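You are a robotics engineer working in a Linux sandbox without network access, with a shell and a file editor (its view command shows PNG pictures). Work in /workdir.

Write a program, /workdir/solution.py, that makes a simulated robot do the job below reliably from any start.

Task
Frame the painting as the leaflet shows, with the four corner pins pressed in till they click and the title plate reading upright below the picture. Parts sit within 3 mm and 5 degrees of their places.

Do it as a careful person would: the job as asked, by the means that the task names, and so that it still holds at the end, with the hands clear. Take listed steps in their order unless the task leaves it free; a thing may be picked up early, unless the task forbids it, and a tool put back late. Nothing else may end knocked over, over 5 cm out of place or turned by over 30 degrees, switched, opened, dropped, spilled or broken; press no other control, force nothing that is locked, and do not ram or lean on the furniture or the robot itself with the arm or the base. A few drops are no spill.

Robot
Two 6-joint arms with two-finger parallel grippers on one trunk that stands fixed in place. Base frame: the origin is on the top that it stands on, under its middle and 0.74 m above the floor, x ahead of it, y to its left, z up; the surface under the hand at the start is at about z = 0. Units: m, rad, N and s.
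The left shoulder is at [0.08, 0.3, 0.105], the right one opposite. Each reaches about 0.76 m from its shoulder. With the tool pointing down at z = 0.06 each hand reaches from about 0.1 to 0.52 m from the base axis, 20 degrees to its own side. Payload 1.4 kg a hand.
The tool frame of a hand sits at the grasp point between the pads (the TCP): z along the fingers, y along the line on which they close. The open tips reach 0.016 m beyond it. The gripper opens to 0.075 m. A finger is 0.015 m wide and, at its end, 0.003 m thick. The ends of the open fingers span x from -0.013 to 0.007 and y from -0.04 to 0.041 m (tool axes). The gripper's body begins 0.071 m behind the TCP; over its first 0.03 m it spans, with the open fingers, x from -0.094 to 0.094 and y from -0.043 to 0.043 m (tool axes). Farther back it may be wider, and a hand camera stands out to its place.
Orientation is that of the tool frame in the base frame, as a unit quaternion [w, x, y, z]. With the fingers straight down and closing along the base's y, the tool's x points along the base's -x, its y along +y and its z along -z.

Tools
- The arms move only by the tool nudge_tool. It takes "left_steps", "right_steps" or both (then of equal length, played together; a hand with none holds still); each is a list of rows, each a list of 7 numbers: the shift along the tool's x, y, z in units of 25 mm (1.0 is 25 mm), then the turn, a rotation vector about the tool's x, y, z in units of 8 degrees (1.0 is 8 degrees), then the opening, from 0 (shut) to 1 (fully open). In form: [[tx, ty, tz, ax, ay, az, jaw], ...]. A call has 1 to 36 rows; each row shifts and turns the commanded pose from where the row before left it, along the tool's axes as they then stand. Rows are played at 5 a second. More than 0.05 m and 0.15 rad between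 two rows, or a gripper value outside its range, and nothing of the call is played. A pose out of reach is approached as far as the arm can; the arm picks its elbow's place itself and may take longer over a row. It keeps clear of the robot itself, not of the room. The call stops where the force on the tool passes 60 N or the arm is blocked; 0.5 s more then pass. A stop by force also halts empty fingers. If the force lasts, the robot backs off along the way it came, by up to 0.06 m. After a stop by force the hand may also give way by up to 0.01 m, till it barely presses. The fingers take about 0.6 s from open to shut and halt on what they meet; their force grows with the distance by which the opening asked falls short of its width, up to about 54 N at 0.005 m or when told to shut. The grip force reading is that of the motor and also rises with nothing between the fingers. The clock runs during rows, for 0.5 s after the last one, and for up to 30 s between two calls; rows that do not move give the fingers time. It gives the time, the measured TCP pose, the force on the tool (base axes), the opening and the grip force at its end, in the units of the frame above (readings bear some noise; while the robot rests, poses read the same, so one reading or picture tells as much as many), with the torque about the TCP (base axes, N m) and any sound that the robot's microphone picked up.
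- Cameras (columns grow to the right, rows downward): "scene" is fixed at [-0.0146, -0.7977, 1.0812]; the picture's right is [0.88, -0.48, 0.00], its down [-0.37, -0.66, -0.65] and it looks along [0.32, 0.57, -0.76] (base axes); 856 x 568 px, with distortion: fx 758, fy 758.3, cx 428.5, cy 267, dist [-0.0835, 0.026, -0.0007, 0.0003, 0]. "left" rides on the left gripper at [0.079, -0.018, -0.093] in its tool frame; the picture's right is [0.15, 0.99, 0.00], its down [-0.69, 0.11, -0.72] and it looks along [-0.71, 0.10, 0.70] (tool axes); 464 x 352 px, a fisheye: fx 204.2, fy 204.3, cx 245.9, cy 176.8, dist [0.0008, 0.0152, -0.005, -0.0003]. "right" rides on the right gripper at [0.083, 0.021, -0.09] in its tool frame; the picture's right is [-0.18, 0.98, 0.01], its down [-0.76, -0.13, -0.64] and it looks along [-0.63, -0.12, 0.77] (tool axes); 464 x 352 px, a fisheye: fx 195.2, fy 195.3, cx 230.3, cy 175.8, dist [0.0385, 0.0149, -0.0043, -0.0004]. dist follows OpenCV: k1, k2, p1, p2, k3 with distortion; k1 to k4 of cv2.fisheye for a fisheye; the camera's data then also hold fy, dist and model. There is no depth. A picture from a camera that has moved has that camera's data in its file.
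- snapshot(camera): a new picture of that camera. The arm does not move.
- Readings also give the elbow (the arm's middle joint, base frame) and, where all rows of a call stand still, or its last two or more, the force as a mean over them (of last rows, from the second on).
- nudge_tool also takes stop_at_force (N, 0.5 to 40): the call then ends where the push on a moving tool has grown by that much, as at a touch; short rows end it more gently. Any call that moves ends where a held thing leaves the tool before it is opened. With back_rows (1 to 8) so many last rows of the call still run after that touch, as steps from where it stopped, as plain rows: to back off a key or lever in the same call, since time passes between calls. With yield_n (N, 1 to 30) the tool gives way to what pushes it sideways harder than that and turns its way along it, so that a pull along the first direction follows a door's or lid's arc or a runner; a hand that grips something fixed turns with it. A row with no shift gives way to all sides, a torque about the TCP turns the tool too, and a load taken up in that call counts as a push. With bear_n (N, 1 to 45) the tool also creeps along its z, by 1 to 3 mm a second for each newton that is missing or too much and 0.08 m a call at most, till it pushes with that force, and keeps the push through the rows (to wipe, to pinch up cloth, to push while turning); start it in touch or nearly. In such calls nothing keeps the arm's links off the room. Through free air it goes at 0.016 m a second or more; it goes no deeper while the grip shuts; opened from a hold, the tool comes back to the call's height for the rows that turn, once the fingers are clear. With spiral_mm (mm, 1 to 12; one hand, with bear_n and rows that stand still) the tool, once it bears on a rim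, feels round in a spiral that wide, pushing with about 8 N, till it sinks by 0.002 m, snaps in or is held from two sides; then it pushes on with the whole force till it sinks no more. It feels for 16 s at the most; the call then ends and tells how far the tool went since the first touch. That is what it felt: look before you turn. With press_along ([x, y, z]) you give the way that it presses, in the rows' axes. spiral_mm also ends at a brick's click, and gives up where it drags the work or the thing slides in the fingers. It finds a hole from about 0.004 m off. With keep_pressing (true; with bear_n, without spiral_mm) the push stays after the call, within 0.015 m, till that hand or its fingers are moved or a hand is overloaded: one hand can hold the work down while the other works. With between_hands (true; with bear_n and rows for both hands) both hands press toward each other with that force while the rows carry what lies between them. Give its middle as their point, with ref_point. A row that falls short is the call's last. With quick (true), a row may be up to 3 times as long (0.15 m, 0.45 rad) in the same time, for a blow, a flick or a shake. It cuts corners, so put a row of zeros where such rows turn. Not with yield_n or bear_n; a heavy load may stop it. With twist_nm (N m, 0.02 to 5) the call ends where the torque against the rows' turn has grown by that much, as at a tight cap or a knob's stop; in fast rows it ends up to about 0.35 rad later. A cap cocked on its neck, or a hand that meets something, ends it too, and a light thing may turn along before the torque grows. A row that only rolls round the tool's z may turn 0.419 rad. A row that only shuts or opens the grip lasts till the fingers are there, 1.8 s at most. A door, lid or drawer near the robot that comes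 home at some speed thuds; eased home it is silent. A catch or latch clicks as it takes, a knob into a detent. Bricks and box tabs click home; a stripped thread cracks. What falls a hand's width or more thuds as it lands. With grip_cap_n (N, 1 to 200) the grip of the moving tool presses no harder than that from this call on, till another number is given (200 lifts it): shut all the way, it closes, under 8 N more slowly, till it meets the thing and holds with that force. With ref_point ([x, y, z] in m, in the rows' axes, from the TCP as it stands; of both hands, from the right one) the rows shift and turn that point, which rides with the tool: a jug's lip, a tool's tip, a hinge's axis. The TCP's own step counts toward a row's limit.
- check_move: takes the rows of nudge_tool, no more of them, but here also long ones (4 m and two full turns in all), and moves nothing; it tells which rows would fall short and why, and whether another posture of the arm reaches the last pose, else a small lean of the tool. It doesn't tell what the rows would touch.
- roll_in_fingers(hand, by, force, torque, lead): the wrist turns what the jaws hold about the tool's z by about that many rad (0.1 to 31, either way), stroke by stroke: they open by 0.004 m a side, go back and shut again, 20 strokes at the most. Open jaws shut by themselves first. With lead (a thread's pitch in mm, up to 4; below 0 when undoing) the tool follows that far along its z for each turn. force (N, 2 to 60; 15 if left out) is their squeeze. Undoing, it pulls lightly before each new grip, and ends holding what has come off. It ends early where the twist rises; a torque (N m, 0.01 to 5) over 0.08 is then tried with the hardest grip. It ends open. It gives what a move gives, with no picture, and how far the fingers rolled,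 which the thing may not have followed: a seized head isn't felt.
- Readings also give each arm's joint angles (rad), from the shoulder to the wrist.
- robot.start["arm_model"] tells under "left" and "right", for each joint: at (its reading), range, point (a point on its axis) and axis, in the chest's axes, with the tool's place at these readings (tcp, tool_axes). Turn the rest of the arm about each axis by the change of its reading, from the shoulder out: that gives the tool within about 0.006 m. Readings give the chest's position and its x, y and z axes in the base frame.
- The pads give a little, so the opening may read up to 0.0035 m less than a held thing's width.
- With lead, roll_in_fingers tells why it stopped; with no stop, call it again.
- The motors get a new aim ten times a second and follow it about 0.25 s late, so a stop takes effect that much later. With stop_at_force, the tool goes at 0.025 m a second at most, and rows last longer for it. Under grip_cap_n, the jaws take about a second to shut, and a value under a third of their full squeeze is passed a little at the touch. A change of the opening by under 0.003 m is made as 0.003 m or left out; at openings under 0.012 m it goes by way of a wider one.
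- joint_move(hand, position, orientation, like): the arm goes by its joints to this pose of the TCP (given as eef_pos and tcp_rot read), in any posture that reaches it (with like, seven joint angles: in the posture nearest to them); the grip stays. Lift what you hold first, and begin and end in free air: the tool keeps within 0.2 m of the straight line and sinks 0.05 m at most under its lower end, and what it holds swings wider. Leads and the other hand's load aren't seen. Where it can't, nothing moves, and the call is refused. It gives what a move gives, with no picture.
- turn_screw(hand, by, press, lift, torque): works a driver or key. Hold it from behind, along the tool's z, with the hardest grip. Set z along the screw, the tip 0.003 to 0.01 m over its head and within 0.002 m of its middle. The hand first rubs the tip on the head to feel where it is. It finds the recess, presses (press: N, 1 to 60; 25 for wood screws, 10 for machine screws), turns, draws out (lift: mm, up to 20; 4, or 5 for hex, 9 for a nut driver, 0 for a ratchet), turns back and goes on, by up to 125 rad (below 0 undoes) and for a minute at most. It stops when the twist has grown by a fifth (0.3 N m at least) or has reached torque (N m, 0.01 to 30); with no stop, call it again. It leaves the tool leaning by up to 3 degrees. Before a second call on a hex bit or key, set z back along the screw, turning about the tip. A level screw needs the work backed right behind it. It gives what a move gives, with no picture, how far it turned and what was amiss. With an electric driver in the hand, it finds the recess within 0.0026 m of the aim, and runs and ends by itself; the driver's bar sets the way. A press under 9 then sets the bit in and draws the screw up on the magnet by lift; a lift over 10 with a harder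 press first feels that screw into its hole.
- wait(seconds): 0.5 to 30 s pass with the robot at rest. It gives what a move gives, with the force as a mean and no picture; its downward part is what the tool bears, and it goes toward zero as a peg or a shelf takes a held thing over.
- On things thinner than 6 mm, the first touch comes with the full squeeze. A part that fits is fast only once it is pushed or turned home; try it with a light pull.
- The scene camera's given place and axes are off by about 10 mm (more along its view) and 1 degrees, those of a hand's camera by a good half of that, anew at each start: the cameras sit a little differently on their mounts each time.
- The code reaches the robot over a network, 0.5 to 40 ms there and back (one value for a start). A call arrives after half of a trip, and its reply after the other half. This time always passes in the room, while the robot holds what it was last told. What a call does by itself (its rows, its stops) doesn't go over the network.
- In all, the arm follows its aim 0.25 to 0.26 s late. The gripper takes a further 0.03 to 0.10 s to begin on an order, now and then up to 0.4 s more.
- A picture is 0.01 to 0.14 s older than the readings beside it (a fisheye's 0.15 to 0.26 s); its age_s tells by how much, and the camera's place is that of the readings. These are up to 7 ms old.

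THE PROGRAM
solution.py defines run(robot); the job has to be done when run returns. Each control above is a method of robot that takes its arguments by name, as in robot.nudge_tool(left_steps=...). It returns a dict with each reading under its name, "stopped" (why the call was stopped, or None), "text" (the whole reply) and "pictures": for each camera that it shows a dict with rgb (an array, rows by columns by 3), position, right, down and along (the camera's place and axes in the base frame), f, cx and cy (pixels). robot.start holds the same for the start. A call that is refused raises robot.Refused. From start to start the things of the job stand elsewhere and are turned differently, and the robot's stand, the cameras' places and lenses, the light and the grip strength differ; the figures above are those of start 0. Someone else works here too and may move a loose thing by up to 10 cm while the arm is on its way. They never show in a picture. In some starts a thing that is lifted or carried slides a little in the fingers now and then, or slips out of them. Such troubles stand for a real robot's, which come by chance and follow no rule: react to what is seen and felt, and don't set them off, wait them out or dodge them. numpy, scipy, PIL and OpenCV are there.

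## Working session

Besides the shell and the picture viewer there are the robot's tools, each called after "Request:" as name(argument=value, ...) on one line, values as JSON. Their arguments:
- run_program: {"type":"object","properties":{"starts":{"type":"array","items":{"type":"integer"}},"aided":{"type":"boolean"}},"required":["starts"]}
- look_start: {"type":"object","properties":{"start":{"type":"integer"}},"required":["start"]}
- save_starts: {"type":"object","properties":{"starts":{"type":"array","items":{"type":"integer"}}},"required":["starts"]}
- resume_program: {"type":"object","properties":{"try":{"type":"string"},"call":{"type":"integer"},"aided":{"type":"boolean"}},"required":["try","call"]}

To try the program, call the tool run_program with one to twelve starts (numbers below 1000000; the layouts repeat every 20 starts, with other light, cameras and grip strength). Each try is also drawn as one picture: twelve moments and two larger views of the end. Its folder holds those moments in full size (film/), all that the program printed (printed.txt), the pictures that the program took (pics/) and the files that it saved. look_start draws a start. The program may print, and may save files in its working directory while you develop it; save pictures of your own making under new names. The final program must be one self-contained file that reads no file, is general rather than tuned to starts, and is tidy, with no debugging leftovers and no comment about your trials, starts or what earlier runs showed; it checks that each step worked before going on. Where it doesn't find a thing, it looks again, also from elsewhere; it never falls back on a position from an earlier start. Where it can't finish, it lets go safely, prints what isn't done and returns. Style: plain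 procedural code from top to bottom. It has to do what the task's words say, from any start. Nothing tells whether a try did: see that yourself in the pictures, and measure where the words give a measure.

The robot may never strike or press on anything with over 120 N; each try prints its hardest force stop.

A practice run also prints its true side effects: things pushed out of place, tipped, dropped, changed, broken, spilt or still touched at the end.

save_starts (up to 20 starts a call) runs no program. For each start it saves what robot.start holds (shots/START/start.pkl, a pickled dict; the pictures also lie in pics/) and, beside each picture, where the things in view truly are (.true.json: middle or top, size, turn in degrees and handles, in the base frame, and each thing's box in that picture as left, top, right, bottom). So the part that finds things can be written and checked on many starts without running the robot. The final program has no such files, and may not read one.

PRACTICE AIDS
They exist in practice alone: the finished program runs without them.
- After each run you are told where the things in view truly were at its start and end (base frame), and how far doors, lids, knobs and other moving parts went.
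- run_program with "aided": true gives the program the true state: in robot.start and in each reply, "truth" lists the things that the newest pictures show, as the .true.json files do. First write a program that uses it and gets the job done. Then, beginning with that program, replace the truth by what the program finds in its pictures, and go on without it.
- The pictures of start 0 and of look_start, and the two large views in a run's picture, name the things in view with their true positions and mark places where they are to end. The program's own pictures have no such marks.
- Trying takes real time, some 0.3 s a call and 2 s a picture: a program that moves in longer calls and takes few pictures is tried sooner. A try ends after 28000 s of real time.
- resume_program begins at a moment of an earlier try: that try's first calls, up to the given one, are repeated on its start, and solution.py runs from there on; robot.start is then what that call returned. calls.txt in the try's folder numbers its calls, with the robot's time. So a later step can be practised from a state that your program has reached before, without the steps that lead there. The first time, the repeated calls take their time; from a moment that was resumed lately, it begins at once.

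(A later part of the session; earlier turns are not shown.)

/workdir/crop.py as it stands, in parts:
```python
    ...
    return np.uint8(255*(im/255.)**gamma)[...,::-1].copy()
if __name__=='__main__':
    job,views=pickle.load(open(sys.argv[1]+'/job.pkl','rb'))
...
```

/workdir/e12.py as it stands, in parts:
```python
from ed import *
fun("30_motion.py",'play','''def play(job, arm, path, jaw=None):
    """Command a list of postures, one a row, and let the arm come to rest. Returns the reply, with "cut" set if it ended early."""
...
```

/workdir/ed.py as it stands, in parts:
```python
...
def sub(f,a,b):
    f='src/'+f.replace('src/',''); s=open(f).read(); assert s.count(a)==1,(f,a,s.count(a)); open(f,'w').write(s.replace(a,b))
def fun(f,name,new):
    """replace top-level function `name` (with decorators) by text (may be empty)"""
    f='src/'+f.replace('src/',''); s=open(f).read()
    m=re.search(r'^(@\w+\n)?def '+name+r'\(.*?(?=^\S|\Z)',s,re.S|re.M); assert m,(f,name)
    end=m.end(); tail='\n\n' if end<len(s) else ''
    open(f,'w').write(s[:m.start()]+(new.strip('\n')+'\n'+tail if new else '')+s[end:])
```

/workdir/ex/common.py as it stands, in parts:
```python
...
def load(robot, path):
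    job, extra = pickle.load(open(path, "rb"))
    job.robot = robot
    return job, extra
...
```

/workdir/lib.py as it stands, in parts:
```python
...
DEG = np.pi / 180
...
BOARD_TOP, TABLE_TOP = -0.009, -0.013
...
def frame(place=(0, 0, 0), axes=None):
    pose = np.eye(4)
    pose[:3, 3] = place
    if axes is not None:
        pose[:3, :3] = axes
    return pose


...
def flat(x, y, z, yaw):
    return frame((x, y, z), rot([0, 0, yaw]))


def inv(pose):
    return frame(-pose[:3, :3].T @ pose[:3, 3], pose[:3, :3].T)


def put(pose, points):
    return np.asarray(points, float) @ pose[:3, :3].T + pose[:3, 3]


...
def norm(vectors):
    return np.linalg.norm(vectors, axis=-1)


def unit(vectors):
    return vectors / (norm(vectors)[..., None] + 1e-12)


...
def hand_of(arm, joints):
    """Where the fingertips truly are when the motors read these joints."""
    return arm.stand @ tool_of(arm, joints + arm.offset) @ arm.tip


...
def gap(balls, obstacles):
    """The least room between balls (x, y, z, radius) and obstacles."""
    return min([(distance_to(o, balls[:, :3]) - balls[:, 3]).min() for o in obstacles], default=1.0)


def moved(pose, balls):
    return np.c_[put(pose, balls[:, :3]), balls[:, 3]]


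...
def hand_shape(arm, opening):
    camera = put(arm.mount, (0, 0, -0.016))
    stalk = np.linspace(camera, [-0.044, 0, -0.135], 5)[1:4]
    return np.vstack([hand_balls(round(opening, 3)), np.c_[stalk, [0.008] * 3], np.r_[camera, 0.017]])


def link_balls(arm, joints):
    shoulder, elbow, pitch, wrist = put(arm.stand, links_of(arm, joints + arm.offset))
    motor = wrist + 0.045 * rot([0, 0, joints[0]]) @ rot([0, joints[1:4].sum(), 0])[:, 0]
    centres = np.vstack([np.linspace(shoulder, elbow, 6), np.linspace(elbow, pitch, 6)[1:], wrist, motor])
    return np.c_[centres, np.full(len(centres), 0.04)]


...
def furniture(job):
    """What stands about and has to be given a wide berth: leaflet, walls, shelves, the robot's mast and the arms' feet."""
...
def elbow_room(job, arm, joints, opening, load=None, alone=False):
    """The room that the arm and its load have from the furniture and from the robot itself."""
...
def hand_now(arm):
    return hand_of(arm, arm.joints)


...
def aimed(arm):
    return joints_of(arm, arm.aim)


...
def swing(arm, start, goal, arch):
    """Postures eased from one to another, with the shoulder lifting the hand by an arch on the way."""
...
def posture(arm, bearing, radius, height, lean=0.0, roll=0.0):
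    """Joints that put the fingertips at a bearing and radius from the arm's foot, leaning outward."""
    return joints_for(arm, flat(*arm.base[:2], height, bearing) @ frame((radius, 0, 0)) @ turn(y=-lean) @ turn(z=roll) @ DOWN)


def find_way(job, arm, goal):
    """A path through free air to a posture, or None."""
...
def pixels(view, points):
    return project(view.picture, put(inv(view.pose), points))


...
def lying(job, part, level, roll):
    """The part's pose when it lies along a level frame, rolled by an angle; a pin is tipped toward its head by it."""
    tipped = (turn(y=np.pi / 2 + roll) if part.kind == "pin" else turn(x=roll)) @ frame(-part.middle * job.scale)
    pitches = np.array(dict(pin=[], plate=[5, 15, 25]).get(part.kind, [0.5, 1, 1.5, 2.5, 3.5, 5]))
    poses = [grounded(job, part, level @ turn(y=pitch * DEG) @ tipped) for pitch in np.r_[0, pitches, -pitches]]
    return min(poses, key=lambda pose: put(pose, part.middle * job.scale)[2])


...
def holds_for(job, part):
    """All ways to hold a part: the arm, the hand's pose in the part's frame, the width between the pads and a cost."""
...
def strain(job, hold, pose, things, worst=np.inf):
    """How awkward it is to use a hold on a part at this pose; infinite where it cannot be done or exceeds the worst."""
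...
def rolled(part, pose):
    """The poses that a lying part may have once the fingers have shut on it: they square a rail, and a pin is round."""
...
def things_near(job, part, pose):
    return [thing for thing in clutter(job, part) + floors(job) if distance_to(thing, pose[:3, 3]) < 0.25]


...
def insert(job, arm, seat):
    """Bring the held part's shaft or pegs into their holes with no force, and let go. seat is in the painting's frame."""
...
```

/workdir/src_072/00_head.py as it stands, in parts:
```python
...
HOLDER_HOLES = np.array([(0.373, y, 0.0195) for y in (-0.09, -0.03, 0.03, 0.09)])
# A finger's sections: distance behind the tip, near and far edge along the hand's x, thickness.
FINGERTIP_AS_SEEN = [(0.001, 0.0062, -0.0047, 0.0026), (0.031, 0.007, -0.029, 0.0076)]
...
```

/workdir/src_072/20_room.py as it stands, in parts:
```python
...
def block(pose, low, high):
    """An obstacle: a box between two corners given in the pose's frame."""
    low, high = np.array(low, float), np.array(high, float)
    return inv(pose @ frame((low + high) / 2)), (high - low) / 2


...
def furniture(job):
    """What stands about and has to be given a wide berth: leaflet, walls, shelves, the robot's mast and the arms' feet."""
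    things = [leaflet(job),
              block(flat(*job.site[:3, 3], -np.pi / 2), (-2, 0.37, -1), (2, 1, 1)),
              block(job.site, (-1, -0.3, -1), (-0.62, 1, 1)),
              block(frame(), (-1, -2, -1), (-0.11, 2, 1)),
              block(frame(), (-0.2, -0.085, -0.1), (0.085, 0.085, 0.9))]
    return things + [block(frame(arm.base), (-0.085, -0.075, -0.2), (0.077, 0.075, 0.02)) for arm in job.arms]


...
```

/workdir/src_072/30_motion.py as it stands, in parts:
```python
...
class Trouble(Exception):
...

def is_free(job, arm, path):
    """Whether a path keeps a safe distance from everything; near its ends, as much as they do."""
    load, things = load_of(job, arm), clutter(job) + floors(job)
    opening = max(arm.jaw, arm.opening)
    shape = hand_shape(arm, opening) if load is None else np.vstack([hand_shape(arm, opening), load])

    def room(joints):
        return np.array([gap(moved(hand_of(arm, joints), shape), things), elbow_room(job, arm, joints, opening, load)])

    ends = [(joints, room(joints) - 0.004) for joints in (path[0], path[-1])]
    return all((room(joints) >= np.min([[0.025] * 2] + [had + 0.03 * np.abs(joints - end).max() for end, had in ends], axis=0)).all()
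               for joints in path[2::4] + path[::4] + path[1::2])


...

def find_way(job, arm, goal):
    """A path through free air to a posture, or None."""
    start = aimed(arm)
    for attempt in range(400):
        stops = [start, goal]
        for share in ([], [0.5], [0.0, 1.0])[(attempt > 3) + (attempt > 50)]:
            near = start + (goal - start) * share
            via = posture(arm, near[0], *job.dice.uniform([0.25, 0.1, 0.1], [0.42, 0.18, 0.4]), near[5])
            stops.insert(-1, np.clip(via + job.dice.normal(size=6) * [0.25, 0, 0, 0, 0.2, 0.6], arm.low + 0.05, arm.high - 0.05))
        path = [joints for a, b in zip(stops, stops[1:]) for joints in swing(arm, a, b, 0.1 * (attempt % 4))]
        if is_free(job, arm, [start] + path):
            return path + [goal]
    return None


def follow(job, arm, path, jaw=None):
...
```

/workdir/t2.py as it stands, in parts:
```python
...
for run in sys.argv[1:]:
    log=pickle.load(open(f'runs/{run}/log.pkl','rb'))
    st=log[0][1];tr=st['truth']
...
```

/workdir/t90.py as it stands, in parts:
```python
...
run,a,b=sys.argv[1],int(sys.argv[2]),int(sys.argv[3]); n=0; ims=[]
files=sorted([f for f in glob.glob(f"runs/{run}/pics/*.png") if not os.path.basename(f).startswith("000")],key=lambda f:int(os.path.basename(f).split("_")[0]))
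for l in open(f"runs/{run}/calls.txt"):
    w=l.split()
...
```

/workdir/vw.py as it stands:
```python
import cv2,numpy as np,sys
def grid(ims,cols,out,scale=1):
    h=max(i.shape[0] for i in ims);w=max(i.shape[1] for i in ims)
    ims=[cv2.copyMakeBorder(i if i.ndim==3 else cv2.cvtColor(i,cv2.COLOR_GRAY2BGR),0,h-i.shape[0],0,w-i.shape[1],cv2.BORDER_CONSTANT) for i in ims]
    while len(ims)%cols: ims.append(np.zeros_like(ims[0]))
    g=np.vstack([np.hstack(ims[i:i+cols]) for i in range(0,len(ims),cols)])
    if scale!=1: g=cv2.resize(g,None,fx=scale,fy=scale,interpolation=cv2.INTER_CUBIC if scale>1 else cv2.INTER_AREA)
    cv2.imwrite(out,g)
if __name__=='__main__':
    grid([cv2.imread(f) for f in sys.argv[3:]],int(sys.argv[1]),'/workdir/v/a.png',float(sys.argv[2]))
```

```bash
cd /workdir && cat src/10_geometry.py; sed -n 1,63p src/40_vision.py; cat data.py; cat ex/common.py
```

```text
# ---------------------------------------------------------------- poses and cameras

def rot(vector):
    return cv2.Rodrigues(np.asarray(vector, float))[0]


def rotvec(matrix):
    return Rotation.from_matrix(matrix[:3, :3]).as_rotvec()


def frame(place=(0, 0, 0), axes=None):
    pose = np.eye(4)
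    pose[:3, 3] = place
    if axes is not None:
        pose[:3, :3] = axes
    return pose


def turn(x=0.0, y=0.0, z=0.0):
    return frame(axes=rot([x, y, z]))


def flat(x, y, z, yaw):
    return frame((x, y, z), rot([0, 0, yaw]))


def inv(pose):
    return frame(-pose[:3, :3].T @ pose[:3, 3], pose[:3, :3].T)


def put(pose, points):
    return np.asarray(points, float) @ pose[:3, :3].T + pose[:3, 3]


def nudged(pose, change):
    """The pose after a shift and a turn in its own axes."""
    return pose @ frame(change[:3], rot(change[3:6]))


def raised(pose, height):
    return frame((0, 0, height)) @ pose


def heading(pose):
    return np.arctan2(pose[1, 0], pose[0, 0])


def wrapped(angle, period=2 * np.pi):
    return (angle + period / 2) % period - period / 2


def norm(vectors):
    return np.linalg.norm(vectors, axis=-1)


def unit(vectors):
    return vectors / (norm(vectors)[..., None] + 1e-12)


def within(points, half):
    return (np.abs(points[..., :2]) < half).all(-1)


def stated_pose(picture):
    """The camera's pose as the robot states it."""
    u, _, v = np.linalg.svd(np.array([picture["right"], picture["down"], picture["along"]]).T)
    return frame(picture["position"], u @ v)


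def project(picture, points):
    """Pixels of points given in the camera's frame."""
    x, y, z = points[..., 0], points[..., 1], points[..., 2]
    k = picture["dist"]
    if picture["model"] == "fisheye":
        radius = np.hypot(x, y) + 1e-12
        angle = np.arctan2(radius, z)
        a = np.minimum(angle * angle, 2.5)
        gain = angle * (1 + a * (k[0] + a * (k[1] + a * (k[2] + a * k[3])))) / radius
        u, v = x * gain, y * gain
    else:
        x, y = x / np.maximum(z, 1e-3), y / np.maximum(z, 1e-3)
        a = np.minimum(x * x + y * y, 1.5)
        gain = 1 + a * (k[0] + a * (k[1] + a * k[4]))
        u = x * gain + 2 * k[2] * x * y + k[3] * (a + 2 * x * x)
        v = y * gain + k[2] * (a + 2 * y * y) + 2 * k[3] * x * y
    return np.stack([picture["cx"] + picture["f"] * u, picture["cy"] + picture["fy"] * v], -1)


def rays(picture, pixels):
    """Unit directions of pixels in the camera's frame."""
    pixels = np.asarray(pixels, float)
    lens = np.array([[picture["f"], 0, picture["cx"]], [0, picture["fy"], picture["cy"]], [0, 0, 1]])
    undistort = cv2.fisheye.undistortPoints if picture["model"] == "fisheye" else cv2.undistortPoints
    plain = undistort(pixels.reshape(-1, 1, 2), lens, np.asarray(picture["dist"], float)).reshape(-1, 2)
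    return unit(np.c_[plain, np.ones(len(plain))]).reshape(pixels.shape[:-1] + (3,))


# ---------------------------------------------------------------- arm kinematics
# Joints here are: swing, shoulder, elbow, wrist pitch, wrist side tilt and roll.

USED_JOINTS = [0, 1, 3, 4, 5, 6]


def make_arm(start, name):
    """Link lengths and joint ranges of one arm, from the robot's own model."""
    model = start["arm_model"][name]
    point = np.array(model["point"])[USED_JOINTS] + start["chest position"]
    axis = np.array(model["axis"])[USED_JOINTS]
    tool = frame(np.add(model["tcp"], start["chest position"]), np.array(model["tool_axes"]).T)
    wrist = point[4] + axis[4] * ((point[5] - point[4]) @ axis[4])
    ahead = np.cross(axis[1], UP)
    hand_ahead = axis[4] * np.sign(axis[4] @ ahead)
    hand_up = np.cross(hand_ahead, axis[1])
    arm = SimpleNamespace(
        name=name, side=np.sign(point[0][1]), base=np.r_[point[0][:2], point[1][2]],
        shoulder=(point[1] - point[0]) @ ahead, upper=norm(point[2] - point[1]), fore=norm(point[3] - point[2]),
        drop=np.array([(wrist - point[3]) @ hand_ahead, 0, (wrist - point[3]) @ hand_up]),
        wrist=put(inv(tool), wrist), offset=np.zeros(6), stand=frame(), tip=frame((0, 0, 0.0155)), mount=None, tips_seen=None,
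        aim=read_pose(start, name), jaw=start[name + "_opening"], held=None, cast=np.ones(3), snags=[])
    arm.sense = np.sign([axis[0][2], 1, axis[2] @ axis[1], axis[3] @ axis[1], axis[4] @ hand_ahead, -axis[5] @ tool[:3, 2]])
    arm.zero = joints_of(arm, tool) - arm.sense * np.array(model["at"])[USED_JOINTS]
    arm.low, arm.high = arm.zero + np.sort(arm.sense * np.array(model["range"])[USED_JOINTS].T, axis=0)
    return arm


def read_pose(reply, name):
    w, x, y, z = reply[name + "_tcp_rot"]
    return frame(reply[name + "_eef_pos"], Rotation.from_quat([x, y, z, w]).as_matrix())


def joints_of(arm, tool):
    """Joint angles for a pose of the TCP; the elbow is straight where the pose is too far off."""
    x, y, z = put(tool, arm.wrist) - arm.base
    swing = math.atan2(y, x)
    axes = rot([0, 0, -swing]) @ tool[:3, :3] @ DOWN[:3, :3]
    pitch = math.atan2(axes[0, 2], axes[2, 2])
    side = -math.asin(min(1.0, max(-1.0, axes[1, 2])))
    roll = math.atan2(axes[1, 0], axes[1, 1])
    out, _, up = np.array([math.hypot(x, y) - arm.shoulder, 0, z]) - rot([0, pitch, 0]) @ arm.drop
    bend = (out ** 2 + up ** 2 - arm.upper ** 2 - arm.fore ** 2) / (2 * arm.upper * arm.fore)
    elbow = math.acos(min(1.0, max(-1.0, bend)))
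    shoulder = math.atan2(out, up) - math.atan2(arm.fore * math.sin(elbow), arm.upper + arm.fore * math.cos(elbow))
    return np.array([swing, shoulder, elbow, pitch - shoulder - elbow, side, roll])


def links_of(arm, joints):
    """Shoulder, elbow, wrist pitch joint and wrist centre."""
    swing, shoulder, elbow, wrist = joints[:4]
    steps = [[arm.shoulder, 0, 0], [arm.upper * math.sin(shoulder), 0, arm.upper * math.cos(shoulder)],
             [arm.fore * math.sin(shoulder + elbow), 0, arm.fore * math.cos(shoulder + elbow)],
             rot([0, shoulder + elbow + wrist, 0]) @ arm.drop]
    return np.cumsum(steps, axis=0) @ rot([0, 0, swing]).T + arm.base


def tool_of(arm, joints):
    axes = (rot([0, 0, joints[0]]) @ rot([0, joints[1] + joints[2] + joints[3], 0])
            @ rot([joints[4], 0, 0]) @ rot([0, 0, joints[5]]) @ DOWN[:3, :3])
    return frame(links_of(arm, joints)[3] - axes @ arm.wrist, axes)


def hand_of(arm, joints):
    """Where the fingertips truly are when the motors read these joints."""
    return arm.stand @ tool_of(arm, joints + arm.offset) @ arm.tip


def joints_for(arm, hand):
    return joints_of(arm, inv(arm.stand) @ hand @ inv(arm.tip)) - arm.offset


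def slack(arm, joints):
    """How far the nearest joint is from its end, the elbow from being stretched, or the arm from where it once got stuck (rad)."""
    return min((joints - arm.low).min(), (arm.high - joints).min(), joints[2] - 0.3, *(norm(joints - snag) - 0.2 for snag in arm.snags))
# ---------------------------------------------------------------- pictures

def make_view(job, name, picture):
    """A picture with the best known pose of its camera, and the part of it that the robot leaves clear."""
    arm = next((arm for arm in job.arms if arm.name == name), None)
    rgb = np.float32(picture["rgb"] / (1 if arm is None else arm.cast))
    view = SimpleNamespace(picture=picture, rgb=rgb, log=np.log(rgb + 10), arm=arm, pose=stated_pose(picture))
    if arm is None:
        view.clear = np.ones(rgb.shape[:2], np.uint8)
    else:
        view.joints, view.pose = arm.joints, hand_now(arm) @ arm.mount
        view.clear = hand_mask(arm, picture, arm.opening)
    for mate in job.arms:
        if mate is not arm:
            blot(view.clear, picture, inv(view.pose) @ hand_now(mate), hand_solids(mate.opening))
            balls = np.vstack([link_balls(mate, mate.joints), moved(hand_now(mate), hand_shape(mate, 0)[-6:])])
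            cube = np.array(list(product((-0.8, 0.8), repeat=3)))
            blot(view.clear, picture, inv(view.pose), [ball[:3] + ball[3] * cube for ball in balls])
    view.clear[:2] = view.clear[-2:] = view.clear[:, :2] = view.clear[:, -2:] = 0
    return view


def hand_solids(opening):
    """The gripper as convex pieces, each given by its corners."""
    solids = [list(product((0.007, -0.093), (y, y + 0.025), (-0.083, -0.13))) for y in (-0.05, -0.025, 0, 0.025)]
    for side, pair in product((-1, 1), zip(FINGER_SECTIONS, FINGER_SECTIONS[1:])):
        solids.append([(x, side * (opening / 2 + y), -back) for back, near, far, thick in pair
                       for x in (near, far) for y in (0, thick)])
    return solids


def blot(clear, picture, pose, solids):
    for solid in solids:
        corners = put(pose, solid)
        if (unit(corners)[:, 2] > 0.3).any():
            hull = cv2.convexHull(np.int32(project(picture, corners) * 16))
            cv2.fillConvexPoly(clear, hull, 0, shift=4)
            cv2.polylines(clear, [hull], True, 0, 2, shift=4)


def hand_mask(arm, picture, opening):
    """The part of a hand camera's picture that neither the lens's rim nor the gripper hides."""
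    height, width = picture["rgb"].shape[:2]
    clear = cv2.circle(np.zeros((height, width), np.uint8), (int(picture["cx"]), int(picture["cy"])), width // 2 - 10, 1, -1)
    blot(clear, picture, inv(arm.mount), hand_solids(opening))
    return clear


def look(job, name):
    return make_view(job, name, job.robot.snapshot(camera=name)["pictures"][name])


def from_above(eye, target):
    return unit(eye - target)[2]


def unblocked(eye, points, balls):
    """Which points have none of the balls between them and the eye."""
    way, centres = unit(points - eye), balls[:, :3] - eye
    along = way @ centres.T
    return ~((norm(centres) ** 2 - along ** 2 < (balls[:, 3] + 0.002) ** 2) & (along > 0) & (along < norm(points - eye)[:, None])).any(1)


import glob
from crop import *
np.set_printoptions(precision=3,suppress=True,linewidth=200)
def fat(v):
    v.rgb=np.float32(v.picture['rgb']/getattr(v.arm,'cast',1));v.log=np.log(v.rgb+10);return v
def get(n):
    f=sorted(glob.glob(f'/workdir/runs/01[5-8]_start{n}/job.pkl'))[-1]
    job,(cv,sv,t0,t1)=pickle.load(open(f,'rb'))
    for a in job.arms: a.cast=np.ones(3)
    job.site=job.board=job.painting
    balance_colours(job,[fat(v) for v in cv])
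    return job,[fat(v) for v in sv],t0,t1
def show(job,part,v,pose,K=5,size=(300,300),centre=(0,0,0)):
    u=pixels(v,put(pose,centre));c=np.array(size)/2
    im=cv2.warpAffine(v.picture['rgb'],np.array([[K,0,c[0]-K*u[0]],[0,K,c[1]-K*u[1]]]),size,flags=cv2.INTER_CUBIC);im=np.uint8(255*(im/255)**.65)[...,::-1].copy()
    P=outline_of(job,part,pose,False)(v.pose[:3,3])[:,:3]
    for q,ok in zip(pixels(v,P),in_sight(v,P)): cv2.circle(im,np.int32(np.round((q-u)*K+c)),1,(0,255,0) if ok else (255,0,0),-1)
    return im
def K(f):
    job,(part,vs)=pickle.load(open(f,'rb')); return job,part,[fat(v) for v in vs]
def plan_crop(v,pose,half,n=160,gamma=.7):
    at=np.float32(pixels(v,put(pose,grid((half,half),2*half/n)[::-1])))
    return np.uint8(255*(cv2.remap(v.picture['rgb'],at,None,cv2.INTER_CUBIC)/255.)**gamma)[...,::-1].copy()
def mm(off):
    return f"{np.round(off[:3, 3] * 1000, 2)} {np.round(rotvec(off) / DEG, 2)}"
def fresh(part):
    q=make_part(part.name,part.kind); part.solids,part.points,part.boxes=q.solids,q.points,q.boxes
def show2(job,part,v,poses,marks,centre,K=5,size=(330,400)):
    u=pixels(v,centre);c=np.array(size)/2
    im=cv2.warpAffine(v.picture['rgb'],np.array([[K,0,c[0]-K*u[0]],[0,K,c[1]-K*u[1]]]),size,flags=cv2.INTER_CUBIC);im=np.uint8(255*(im/255)**.65)[...,::-1].copy()
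    for pose,col in zip(poses,[(0,255,0),(0,0,255)]):
        P=outline_of(job,part,pose,False)(v.pose[:3,3])[:,:3]
        for q,ok in zip(pixels(v,P),in_sight(v,P)): cv2.circle(im,np.int32(np.round((q-u)*K+c)),1,col if ok else (255,0,0),-1)
    for q in pixels(v,marks): cv2.circle(im,np.int32(np.round((q-u)*K+c)),1,(255,255,0),-1)
    return im
_K=K
def K(f):
    job,part,vs=_K(f)
    for a in job.arms: a.snags=[]
    return job,part,vs
_K2=K
def K(f):
    job,part,vs=_K2(f)
    job.site = getattr(job, "site", job.board); job.time = getattr(job, "time", 0.0)
    for p in job.parts: p.missed, p.creep, p.time = getattr(p, "missed", []), getattr(p, "creep", np.zeros(3)), getattr(p, "time", 0.0)
    return job,part,vs
_K3=K
def K(f):
    job,part,vs=_K3(f)
    for p in job.parts: p.last=getattr(p,"last",None); p.restless=getattr(p,"restless",False)
    return job,part,vs


import pickle, sys, time, traceback
whole = run
np.set_printoptions(legacy="1.25", precision=4, suppress=True, linewidth=200)
OUT = open("out.txt", "w")
def say(*a, **k):
    print(*a, file=OUT, flush=True, **k)
def save(job, name, extra=None):
    r = job.robot; job.robot = None
    pickle.dump((job, extra), open(name, "wb"))
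    job.robot = r
def load(robot, path):
    job, extra = pickle.load(open(path, "rb"))
    job.robot = robot
    return job, extra
def slim(view):
    v = SimpleNamespace(**vars(view)); v.rgb = None; v.log = None
    return v
def run(robot):
    try:
        main(robot)
    except Exception:
        say(traceback.format_exc())
def eye_posture(job, arm, eye, target, floor=0.04, room=0.01, tries=600, spread=0.5):
    rng = np.random.default_rng(0); best = None
    for _ in range(tries):
        z = unit(np.array(target, float) - eye); x = unit(np.cross(z, rng.normal(size=3)))
        off = rng.uniform([-spread, -spread], [0.1, spread])
        cam = frame(eye, np.c_[x, np.cross(z, x), z]) @ turn(*off)
        h = cam @ inv(arm.mount); j = joints_for(arm, h)
        if slack(arm, j) < 0.06: continue
        if gap(moved(h, hand_shape(arm, arm.jaw)), floors(job)) < floor or elbow_room(job, arm, j, arm.jaw) < room: continue
        c = norm(off + [0.2, 0]) + 0.1 * np.abs(j - arm.joints).max()
        if best is None or c < best[0]: best = c, j
    return None if best is None else best[1]
def peek(job, arm, eye, target, **k):
    j = eye_posture(job, arm, np.array(eye, float), target, **k)
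    if j is None: say("no posture", eye); return None
    try: travel(job, arm, j)
    except Trouble as t: say(t); return None
    return look(job, arm.name)
def tell(job, name):
    for t in job.robot.snapshot(camera="scene")["truth"]:
        if name in t["name"]: say("   truth", t["name"], t["centre"], put(inv(job.painting), t["centre"]) * 1000, t["yaw"], t["tilt"])
def fat(v):
    v.rgb = np.float32(v.picture['rgb'] / getattr(v.arm, 'cast', 1)); v.log = np.log(v.rgb + 10); return v
def mm(off):
    return f"{np.round(off[:3, 3] * 1000, 2)} {np.round(rotvec(off) / DEG, 2)}"
def survey_old(job, arm, tag):
    s = job.scale
    pts = np.vstack([job.painting[:3, 3], put(job.painting, grid(MOUNT * s + 0.02, 0.04).reshape(-1, 3))])
    park(job, other(job, arm)); vs = []
    for k in (-1, 1):
        v = go_and_look(job, arm, pts, 0.21, liking=lambda eye, t: unit(eye - t) @ unit(job.painting[:3, :3] @ (0.4 * k, 0, 1)), height=0.06)
        (anchor if vs else follow_painting)(job, v); vs.append(v)
    for p in job.parts:
        if p.seat is None or not p.is_rail: continue
        g = job.painting @ p.seat
        R = [locate(job, p, vs, raised(g, h), g, (3, 3, 2, 1, 1.5, 1), 10) for h in ((0, .009, .018) if p.kind == "short" else (0,))]
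        p.pose, sc = max(R, key=lambda r: r[1])
        say(tag, p.kind, round(sc, 2), [((put(inv(job.painting) @ p.pose, (k * p.span * s, 0, 0)) - put(p.seat, (k * p.span * s, 0, 0))) * 1000).round(1) for k in (-1, 1)])
    return vs
def fixjob(job):
    for arm in job.arms:
        a = make_arm(pickle.load(open("/workdir/shots/2/start.pkl", "rb")), arm.name); arm.zero, arm.sense = a.zero, a.sense
def truth(job, tag, names=("rail",)):
    if "truth" not in job.robot.start: return say()
    T = job.robot.snapshot(camera="scene").get("truth")
    if T is None: return
    p = [t for t in T if "paint" in t["name"]]
    if not p: return
    P = flat(*p[0]["centre"][:2], p[0]["foot_top_z"][1] - .0036, heading(job.painting))
    out = []
    for t in T:
        c = put(inv(P), t["centre"]) * 1000
        if any(n in t["name"] for n in names) and abs(c[0]) < 160 and abs(c[1]) < 130:
            c[:2] -= np.where(abs(c[:2]) > 60, np.sign(c[:2]) * CORNER * job.scale * 1000, 0)
            out.append(f"{t['name'][:5]} {c.round(0)} y{wrapped(t['yaw'] - p[0]['yaw'], 90):.0f} t{t['tilt']}")
    say("   T", tag, "paint", ((P - job.painting)[:3, 3] * 1000).round(0), " | ".join(out))
KEPT = [0]
def keep(tag, job, part, views):
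    views = views if isinstance(views, list) else [views]
    KEPT[0] += 1
    h = job.holds; job.holds = {}
    save(job, f"k{KEPT[0]:03d}_{tag}.pkl", (part, [slim(v) for v in views])); job.holds = h
def mark(job, name):
    h = job.holds; job.holds = {}; save(job, f"m{job.robot.n}.pkl"); job.holds = h
    say("=== MARK", name, "call", job.robot.n, "t", job.robot.t, "real", round(time.time() - T0), "cpu", round(time.process_time()))
T0 = time.time()
class Counting:
    def __init__(self, robot, n): self.r, self.n, self.t, self.start, self.Refused = robot, n, 0, robot.start, robot.Refused
    def nudge_tool(self, **k):
        self.n += 1; r = self.r.nudge_tool(**k); self.t = r["time_s"]
        odd = {k: v for k, v in r.items() if "hear" in k or "reach" in k}
        if odd or r["stopped"]: say("   !", self.n, odd, r["stopped"])
        return r
    def snapshot(self, **k): self.n += 1; return self.r.snapshot(**k)
def run(robot):
    try:
        main(Counting(robot, globals().get("CALL", 0)))
    except Exception:
        say(traceback.format_exc())
def renew(job):
    """bring an old pickled job up to date"""
    job.holds = {}
    for a in job.arms: a.snags = getattr(a, "snags", [])
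    for p in job.parts: p.tries = getattr(p, "tries", 0)
    for p in job.parts:
        q = make_part(p.name, p.kind)
        for k in ("solids", "boxes", "points", "middle"):
            if hasattr(q, k): setattr(p, k, getattr(q, k))
    return job
_renew = renew
def renew(job):
    for a in job.arms: a.tips_seen = getattr(a, "tips_seen", None)
    return _renew(job)
_renew2 = renew
def renew(job):
    job.site = getattr(job, "site", job.board); job.time = getattr(job, "time", 0.0)
    for p in job.parts: p.missed, p.creep, p.time = getattr(p, "missed", []), getattr(p, "creep", np.zeros(3)), getattr(p, "time", 0.0)
    return _renew2(job)
_play = play
LOGF = open("log.pkl", "wb")
def play(job, arm, path, jaw=None):
    r = _play(job, arm, path, jaw)
    pickle.dump((job.robot.n, arm.name, aimed(arm), arm.joints.copy(), arm.force.copy(), np.array(r[arm.name + "_wrist_force"]), np.array(r[arm.name + "_moment"]), [f.name for f in traceback.extract_stack()[-5:-1]]), LOGF); LOGF.flush()
    return r
_renew3 = renew
def renew(job):
    for p in job.parts: p.restless = getattr(p, "restless", False)
    return _renew3(job)
_renew4 = renew
def renew(job):
    for p in job.parts: p.laps = getattr(p, "laps", 0); p.missed = [m for m in p.missed if np.ndim(m) == 2]
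    return _renew4(job)
_renew5 = renew
def renew(job):
    for p in job.parts: p.last = getattr(p, "last", None)
    return _renew5(job)
```

View /workdir/runs/072_start303/pics/000_scene.png

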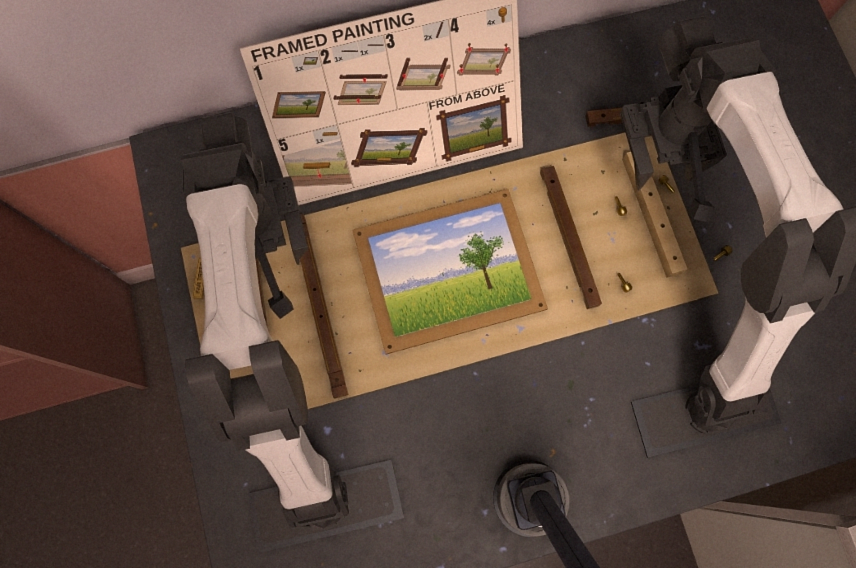

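```bash
cd /workdir && cat crop.py | head -12; cat > t91.py <<'E'
import sys,os
from data import *
def views_at(run,calls,jobfile):
    job,_=pickle.load(open(f"runs/{run}/{jobfile}",'rb'))
    files=sorted([f for f in glob.glob(f"runs/{run}/pics/*.png") if not os.path.basename(f).startswith("000")],key=lambda f:int(os.path.basename(f).split("_")[0]))
    log=[];f=open(f"runs/{run}/log.pkl",'rb')
    while True:
        try: log.append(pickle.load(f))
        except EOFError: break
    n=0;out=[]
    import json
    for l in open(f"runs/{run}/calls.txt"):
        w=l.split()
        if w and w[-1]=="snapshot":
            n+=1
            if calls is None or int(w[0]) in calls:
                name=files[n-1].split("_")[-1][:-4]
                if name=="scene": continue
                arm=[a for a in job.arms if a.name==name][0]
                e=[e for e in log if e[0]<int(w[0]) and e[1]==name]
                if not e: continue
                pic=dict(arm.lens); 
                out.append(SimpleNamespace(file=files[n-1],picture=pic,pose=hand_of(arm,e[-1][3])@arm.mount,call=int(w[0]),arm=arm))
    return job,out
if __name__=="__main__":
    job,vs=views_at("072_start309",None,sorted(glob.glob("runs/072_start309/m*.pkl"),key=os.path.getmtime)[3].split("/")[-1])
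    print(job.arms[0].base,job.arms[1].base,job.board[:3,3],job.arms[0].low,job.arms[0].high)
    z0=job.board[2,3]+TABLE_TOP
    c=[]
    for v in vs:
        p=put(inv(v.pose),(0.0,0,0.1)); 
        if unit(p)[2]>0.72: c.append((norm(p),v.call,v.arm.name,v.pose[:3,3].round(2).tolist(),pixels(v,np.array([0,0,.1])).round().tolist()))
    for x in sorted(c)[:30]: print(x)
E
python3 t91.py
```

```text
import pickle,sys
from lib import *
from vw import grid as G
def straight(v,t,half,n=300,gamma=.7):
    e=v.pose[:3,3];z=unit(np.array(t)-e);x=unit(np.cross(z,UP));F=frame(t,np.c_[x,np.cross(z,x),z])
    at=np.float32(pixels(v,put(F,grid((half,half),2*half/n))))
    im=cv2.remap(v.picture['rgb'],at,None,cv2.INTER_CUBIC)
    return np.uint8(255*(im/255.)**gamma)[...,::-1].copy()
if __name__=='__main__':
    job,views=pickle.load(open(sys.argv[1]+'/job.pkl','rb'))
    idx=eval(sys.argv[2]);G([straight(views[i],views[i].target,float(sys.argv[3]),int(sys.argv[4])) for i in idx],int(sys.argv[5]),'v/a.png',1)
[0.06  0.3   0.105] [ 0.06  -0.3    0.105] [ 0.381 -0.018  0.011] [-3.019 -1.536 -0.205 -4.437 -1.536 -2.06 ] [ 2.583  2.059  2.814 -1.365  1.536  2.059]
(np.float64(0.15187838431291603), 722, 'left', [0.13, 0.08, 0.13], [91.0, 148.0])
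(np.float64(0.2846948613118709), 525, 'left', [0.23, 0.17, 0.07], [108.0, 226.0])
(np.float64(0.3258417505433856), 475, 'left', [0.27, 0.17, 0.07], [216.0, 255.0])
(np.float64(0.3258417505433856), 477, 'left', [0.27, 0.17, 0.07], [216.0, 255.0])
(np.float64(0.389579081019383), 422, 'left', [0.33, 0.19, 0.18], [141.0, 300.0])
(np.float64(0.3947757982039936), 45, 'right', [0.29, -0.25, 0.18], [351.0, 243.0])
(np.float64(0.45423907508812733), 400, 'left', [0.34, 0.3, 0.13], [103.0, 158.0])
```

```bash
cd /workdir && cat > t92.py <<'E'
from t91 import *
ims=[]
for run,calls,mf in (("072_start309",[722,525,475,45],None),("072_start303",[1201,1235],"m1198.pkl")):
    job,vs=views_at(run,calls,mf or sorted(glob.glob(f"runs/{run}/m*.pkl"),key=os.path.getmtime)[3].split("/")[-1])
    z0=job.board[2,3]+TABLE_TOP; print(z0)
    for v in vs:
        im=cv2.resize(cv2.imread(v.file),None,fx=1.5,fy=1.5,interpolation=cv2.INTER_CUBIC); im=np.uint8(255*(im/255)**.55)
        a=np.linspace(0,2*np.pi,40)
        for (cx,r,z),col in zip(eval(sys.argv[1]),[(0,255,0),(0,0,255),(255,0,0),(0,255,255),(255,0,255),(255,255,0),(0,255,0),(0,0,255)]):
            P=np.c_[cx+r*np.cos(a),r*np.sin(a),a*0+z+z0]
            for q in pixels(v,P): cv2.circle(im,np.int32(np.round((q+.5)*1.5-.5)),1,col,-1)
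        ims.append(im)
cv2.imwrite('v/a.png',np.vstack([np.hstack(ims[i:i+2]) for i in (0,2,4)]))
E
python3 t92.py "[(0,.05,0),(0,.05,.03),(0,.04,.06),(0,.025,.1),(0,.025,.2),(0,.025,.3)]"
```

```text
-0.001879351215927836
-0.00039243277979277187
```

View /workdir/v/a.png

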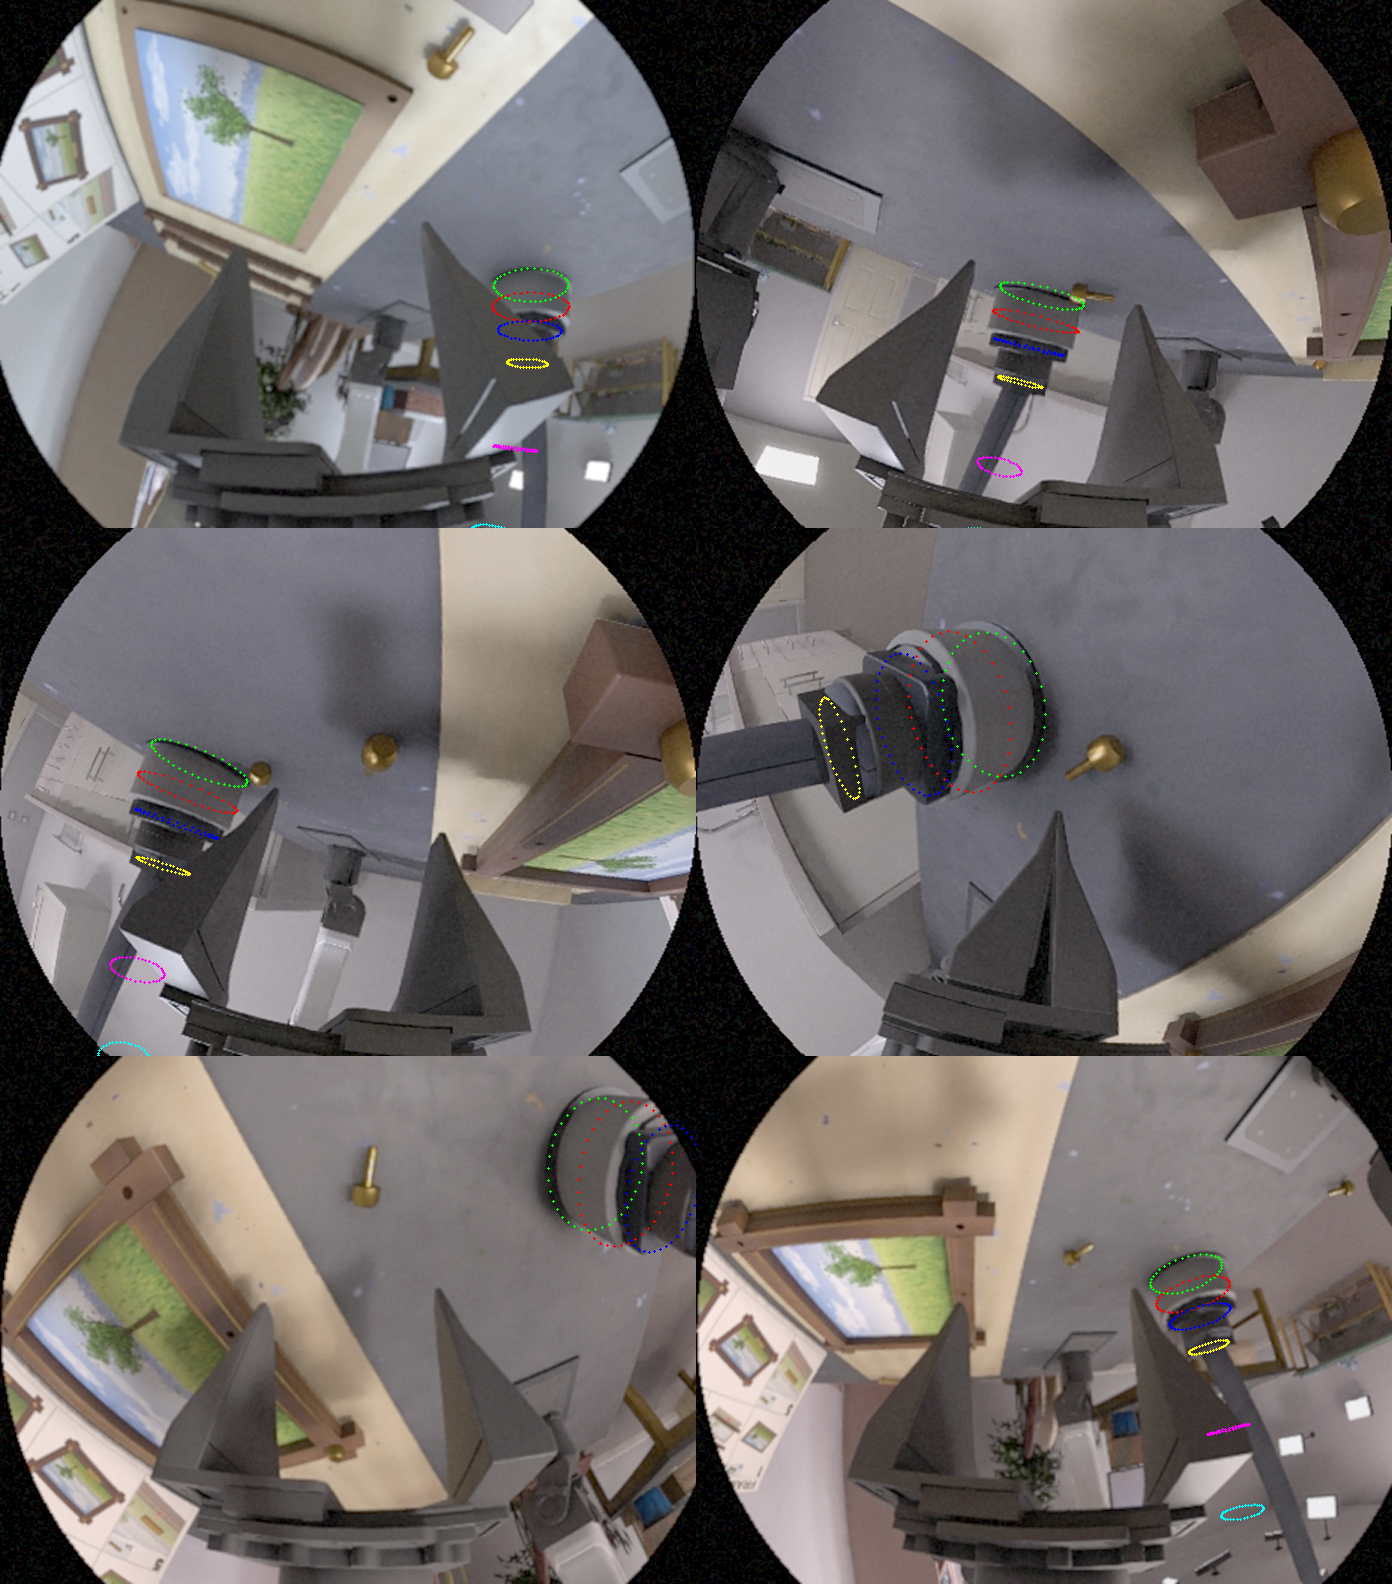

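```bash
cd /workdir && cat lib.py | head -20; cat build.sh; cat > t93.py <<'E'
from data import *
import time
for n in (286,1051):
    job,_=pickle.load(open(f"runs/072_start303/m{n}.pkl",'rb'))
    for arm in job.arms: print(n,arm.name,arm.joints,aimed(arm),hand_now(arm)[:3,3],round(elbow_room(job,arm,aimed(arm),.075),3),arm.jaw)
    arm=job.arms[1]
    goal = posture(arm, arm.side * 25 * DEG, 0.27, 0.16, 0.25)
    for k in range(3):
        t=time.time(); p=find_way(job,arm,goal); print(p is not None and len(p),round(time.time()-t,1))
    for j in swing(arm,aimed(arm),goal,0.1)[::3]: print(j,round(elbow_room(job,arm,j,.075),3),[round(gap(np.vstack([moved(hand_of(arm,j),hand_shape(arm,.075)),link_balls(arm,j)[4:]]),[f]),3) for f in furniture(job)[3:]])
E
python3 t93.py | sed 's/np.float64//g'
```

```text
"""Frame the painting: long rails, short rails, four corner pins, then the title plate."""
import math
from functools import lru_cache
from itertools import product
from types import SimpleNamespace

import cv2
import numpy as np
from scipy.spatial.distance import cdist
from scipy.spatial.transform import Rotation

DEG = np.pi / 180
UP = np.array([0.0, 0.0, 1.0])
DOWN = np.diag([-1.0, 1.0, -1.0, 1.0])
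FULL_OPENING = 0.075


# The kit's sizes at scale 1 (m); the scale is measured. Heights count from the top of the painting's mount.
KIT = [("long rail", "long", 2), ("short rail", "short", 2), ("title plate", "plate", 1), ("corner pin", "pin", 4)]
CANVAS = np.array([0.119, 0.089])
#!/bin/bash
# build.sh [experiment.py]: lib.py = all src; solution.py = lib (+ experiment)
cd /workdir; cat src/*.py > lib.py; cat lib.py $@ > solution.py; python3 -m py_compile solution.py
python3 lint.py solution.py
grep -hoE "^def [a-z_]+" lib.py | sort | uniq -d
286 left [ 0.431 -0.028  1.422 -1.611 -0.028 -0.014] [ 0.431 -0.033  1.422 -1.605 -0.024 -0.019] [0.308 0.414 0.159] 0.072 0.075
286 right [ 0.6   -0.283  2.228 -2.316  0.721 -0.742] [ 0.603 -0.282  2.222 -2.322  0.73  -0.759] [ 0.161 -0.058  0.079] 0.029 0.075
16 0.0
16 0.0
16 0.0
[ 0.592 -0.3    2.214 -2.314  0.722 -0.75 ] 0.03 [(0.077), (0.03), (0.255), (0.071)]
[ 0.433 -0.318  2.092 -2.204  0.608 -0.631] 0.049 [(0.068), (0.049), (0.294), (0.082)]
[ 0.143 -0.278  1.87  -2.004  0.4   -0.414] 0.073 [(0.073), (0.119), (0.402), (0.084)]
[-0.167 -0.195  1.632 -1.789  0.176 -0.182] 0.072 [(0.094), (0.171), (0.492), (0.108)]
[-0.38  -0.102  1.47  -1.642  0.024 -0.023] 0.062 [(0.118), (0.173), (0.519), (0.122)]
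1051 left [ 0.431 -0.033  1.429 -1.611 -0.019 -0.03 ] [ 0.432 -0.034  1.425 -1.605 -0.021 -0.023] [0.305 0.415 0.158] 0.072 0.027156414557239498
1051 right [ 2.047 -0.965  2.032 -1.636 -0.323  0.99 ] [ 2.056 -0.965  2.031 -1.638 -0.323  0.99 ] [ 0.078 -0.142  0.167] 0.025 0.075
False 2.3
False 2.3
False 2.3
[ 2.051 -0.972  2.03  -1.638 -0.323  0.988] 0.026 [(0.078), (0.026), (0.343), (0.046)]
[ 1.977 -0.971  2.012 -1.637 -0.313  0.959] 0.031 [(0.086), (0.031), (0.347), (0.049)]
[ 1.819 -0.936  1.974 -1.635 -0.293  0.897] 0.031 [(0.095), (0.031), (0.354), (0.054)]
[ 1.589 -0.871  1.919 -1.633 -0.264  0.806] 0.025 [(0.116), (0.025), (0.367), (0.059)]
[ 1.303 -0.779  1.85  -1.63  -0.228  0.693] 0.043 [(0.082), (0.043), (0.382), (0.063)]
[ 0.983 -0.668  1.773 -1.626 -0.187  0.566] 0.043 [(0.045), (0.043), (0.374), (0.07)]
[ 0.65  -0.546  1.693 -1.623 -0.145  0.435] 0.032 [(0.032), (0.107), (0.39), (0.09)]
[ 0.329 -0.42   1.616 -1.62  -0.104  0.308] 0.038 [(0.042), (0.154), (0.442), (0.116)]
[ 0.043 -0.301  1.548 -1.617 -0.068  0.195] 0.043 [(0.067), (0.174), (0.501), (0.118)]
[-0.187 -0.197  1.493 -1.614 -0.038  0.104] 0.051 [(0.094), (0.17), (0.515), (0.121)]
[-0.345 -0.115  1.455 -1.613 -0.018  0.041] 0.057 [(0.115), (0.172), (0.518), (0.124)]
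[-0.419 -0.062  1.437 -1.612 -0.009  0.012] 0.06 [(0.128), (0.177), (0.523), (0.124)]
```

```bash
cd /workdir && cat ed.py && cat > t94.py <<'E'
from data import *
import lib
job,_=pickle.load(open("runs/072_start303/m1198.pkl",'rb'))
job.holds={}
part=[p for p in job.parts if p.kind=="pin" and not p.done][0]
for p in job.parts:
    if p.kind=="pin" and not p.done: p.pose=None; p.missed=[]
for a in job.arms: a.snags=[]; a.held=None
H=[h for h in holds_for(job,part) if h.cost<4]
ys=np.arange(0.42,-0.62,-0.03)
print("      "+"".join("|" if abs(y)<.01 or abs(abs(y)-.3)<.01 else " " for y in ys))
for x in np.arange(0.21,-0.1,-0.03):
    row=""
    for y in ys:
        n=0
        for yaw in (0,45,90,135):
            pose=lying(job,part,flat(x,y,0,yaw*DEG),0); part.pose=pose
            things=things_near(job,part,pose)
            n+=any(strain(job,h,q,things)<np.inf for q in rolled(part,pose) for h in H)
        row+=".123#"[n]
    print(f"{x:5.2f} {row}",flush=True)
E
time python3 t94.py
```

```text
import re
def sub(f,a,b):
    f='src/'+f.replace('src/',''); s=open(f).read(); assert s.count(a)==1,(f,a,s.count(a)); open(f,'w').write(s.replace(a,b))
def fun(f,name,new):
    """replace top-level function `name` (with decorators) by text (may be empty)"""
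    f='src/'+f.replace('src/',''); s=open(f).read()
    m=re.search(r'^(@\w+\n)?def '+name+r'\(.*?(?=^\S|\Z)',s,re.S|re.M); assert m,(f,name)
    end=m.end(); tail='\n\n' if end<len(s) else ''
    open(f,'w').write(s[:m.start()]+(new.strip('\n')+'\n'+tail if new else '')+s[end:])
          |         |         |          
 0.21 ###################################
 0.18 ###333##################333########
 0.15 ##211.2###############22111########
 0.12 #1.....2#############......2#######
 0.09 #......1##32111112##3......2#######
 0.06 3......13#2.......3#3......1#######
 0.03 3.......2#2......12#1......2#######
 0.00 #.......231.......131......1#######
-0.03 #.......221.......2221.....1#######
-0.06 #1......122.......22.......2#######
-0.09 22......1.................112222222
real	4m16.857s
user	4m16.932s
sys	0m0.056s
```

```bash
cd /workdir && python3 - <<'E'
from ed import *
sub("20_room.py","""              block(frame(), (-1, -2, -1), (-0.11, 2, 1)),
              block(frame(), (-0.2, -0.085, -0.1), (0.085, 0.085, 0.9))]
""","""              block(frame(), (-1, -2, -1), (-0.11, 2, 1))]
    things += [block(frame(), (-0.2, -half, -0.1), (half, half, top)) for half, top in MAST]
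""")
sub("00_head.py","# A finger's sections","MAST = [(0.056, 0.06), (0.045, 0.125), (0.03, 0.9)]  # Half widths and tops of its foot, neck and pole.\n# A finger's sections")
sub("30_motion.py",'def is_free(job, arm, path):','def is_free(job, arm, path, berth):')
sub("30_motion.py","""    return all((room(joints) >= np.min([[0.025] * 2] + [had + 0.03 * np.abs(joints - end).max() for end, had in ends], axis=0)).all()
""","""    wanted = np.array([0.025, berth])
    return all((room(joints) >= np.min([wanted] + [had + 1.2 * wanted * np.abs(joints - end).max() for end, had in ends], axis=0)).all()
""")
fun("30_motion.py","find_way",'''
def find_way(job, arm, goal):
    """A path through free air to a posture, or None. A tighter one is sought only where there is no roomy one."""
    start = aimed(arm)
    for (berth, nearest, highest), attempt in product(((0.025, 0.25, 0.18), (0.022, 0.15, 0.26), (0.014, 0.15, 0.26)), range(200)):
        stops = [start, goal]
        for share in ([], [0.5], [0.0, 1.0])[(attempt > 3) + (attempt > 50)]:
            near = start + (goal - start) * share
            via = posture(arm, near[0], *job.dice.uniform([nearest, 0.1, 0.1], [0.42, highest, 0.4]), near[5])
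            stops.insert(-1, np.clip(via + job.dice.normal(size=6) * [0.25, 0, 0, 0, 0.2, 0.6], arm.low + 0.05, arm.high - 0.05))
        path = [joints for a, b in zip(stops, stops[1:]) for joints in swing(arm, a, b, 0.1 * (attempt % 4))]
        if is_free(job, arm, [start] + path, berth):
            return path + [goal]
    return None
''')
E
grep -n "furniture(job)\[" src/*.py; grep -n "is_free" src/*.py; cat ex/full.py ex/p7.py; ./build.sh ex/common.py ex/full.py; sed -i 's/ys=np.arange(0.42,-0.62,-0.03)/ys=np.arange(0.21,-0.22,-0.03)/; s/np.arange(0.21,-0.1,-0.03)/np.arange(0.12,-0.1,-0.03)/' t94.py; time python3 t94.py
```

```text
src/30_motion.py:116:def is_free(job, arm, path, berth):
src/30_motion.py:146:        if is_free(job, arm, [start] + path, berth):
_make_job = make_job
JOB = []
def make_job(robot):
    JOB.append(_make_job(robot)); return JOB[0]
def main(robot):
    whole(robot)
    truth(JOB[0], "END", ("rail", "pin", "plate"))
CALL = 543
def main(robot):
    job, _ = load(robot, "/workdir/runs/054_start28/m543.pkl"); renew(job)
    job.parts = [p for p in job.parts if p.pose is None or p.pose[0, 3] > 0]
    persist(job, set_pin, sorted(SIGNS)[1])
    persist(job, set_pin, sorted(SIGNS)[3])
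    persist(job, set_plate)
             |       
 0.12 3#############.
 0.09 1#############.
 0.06 1####21113###3.
 0.03 1###3....23##3.
 0.00 1###3....13##3.
-0.03 23333.....3#3#2
-0.06 13323.....22332
-0.09 111........11..
real	1m22.130s
user	1m22.259s
sys	0m0.036s
```

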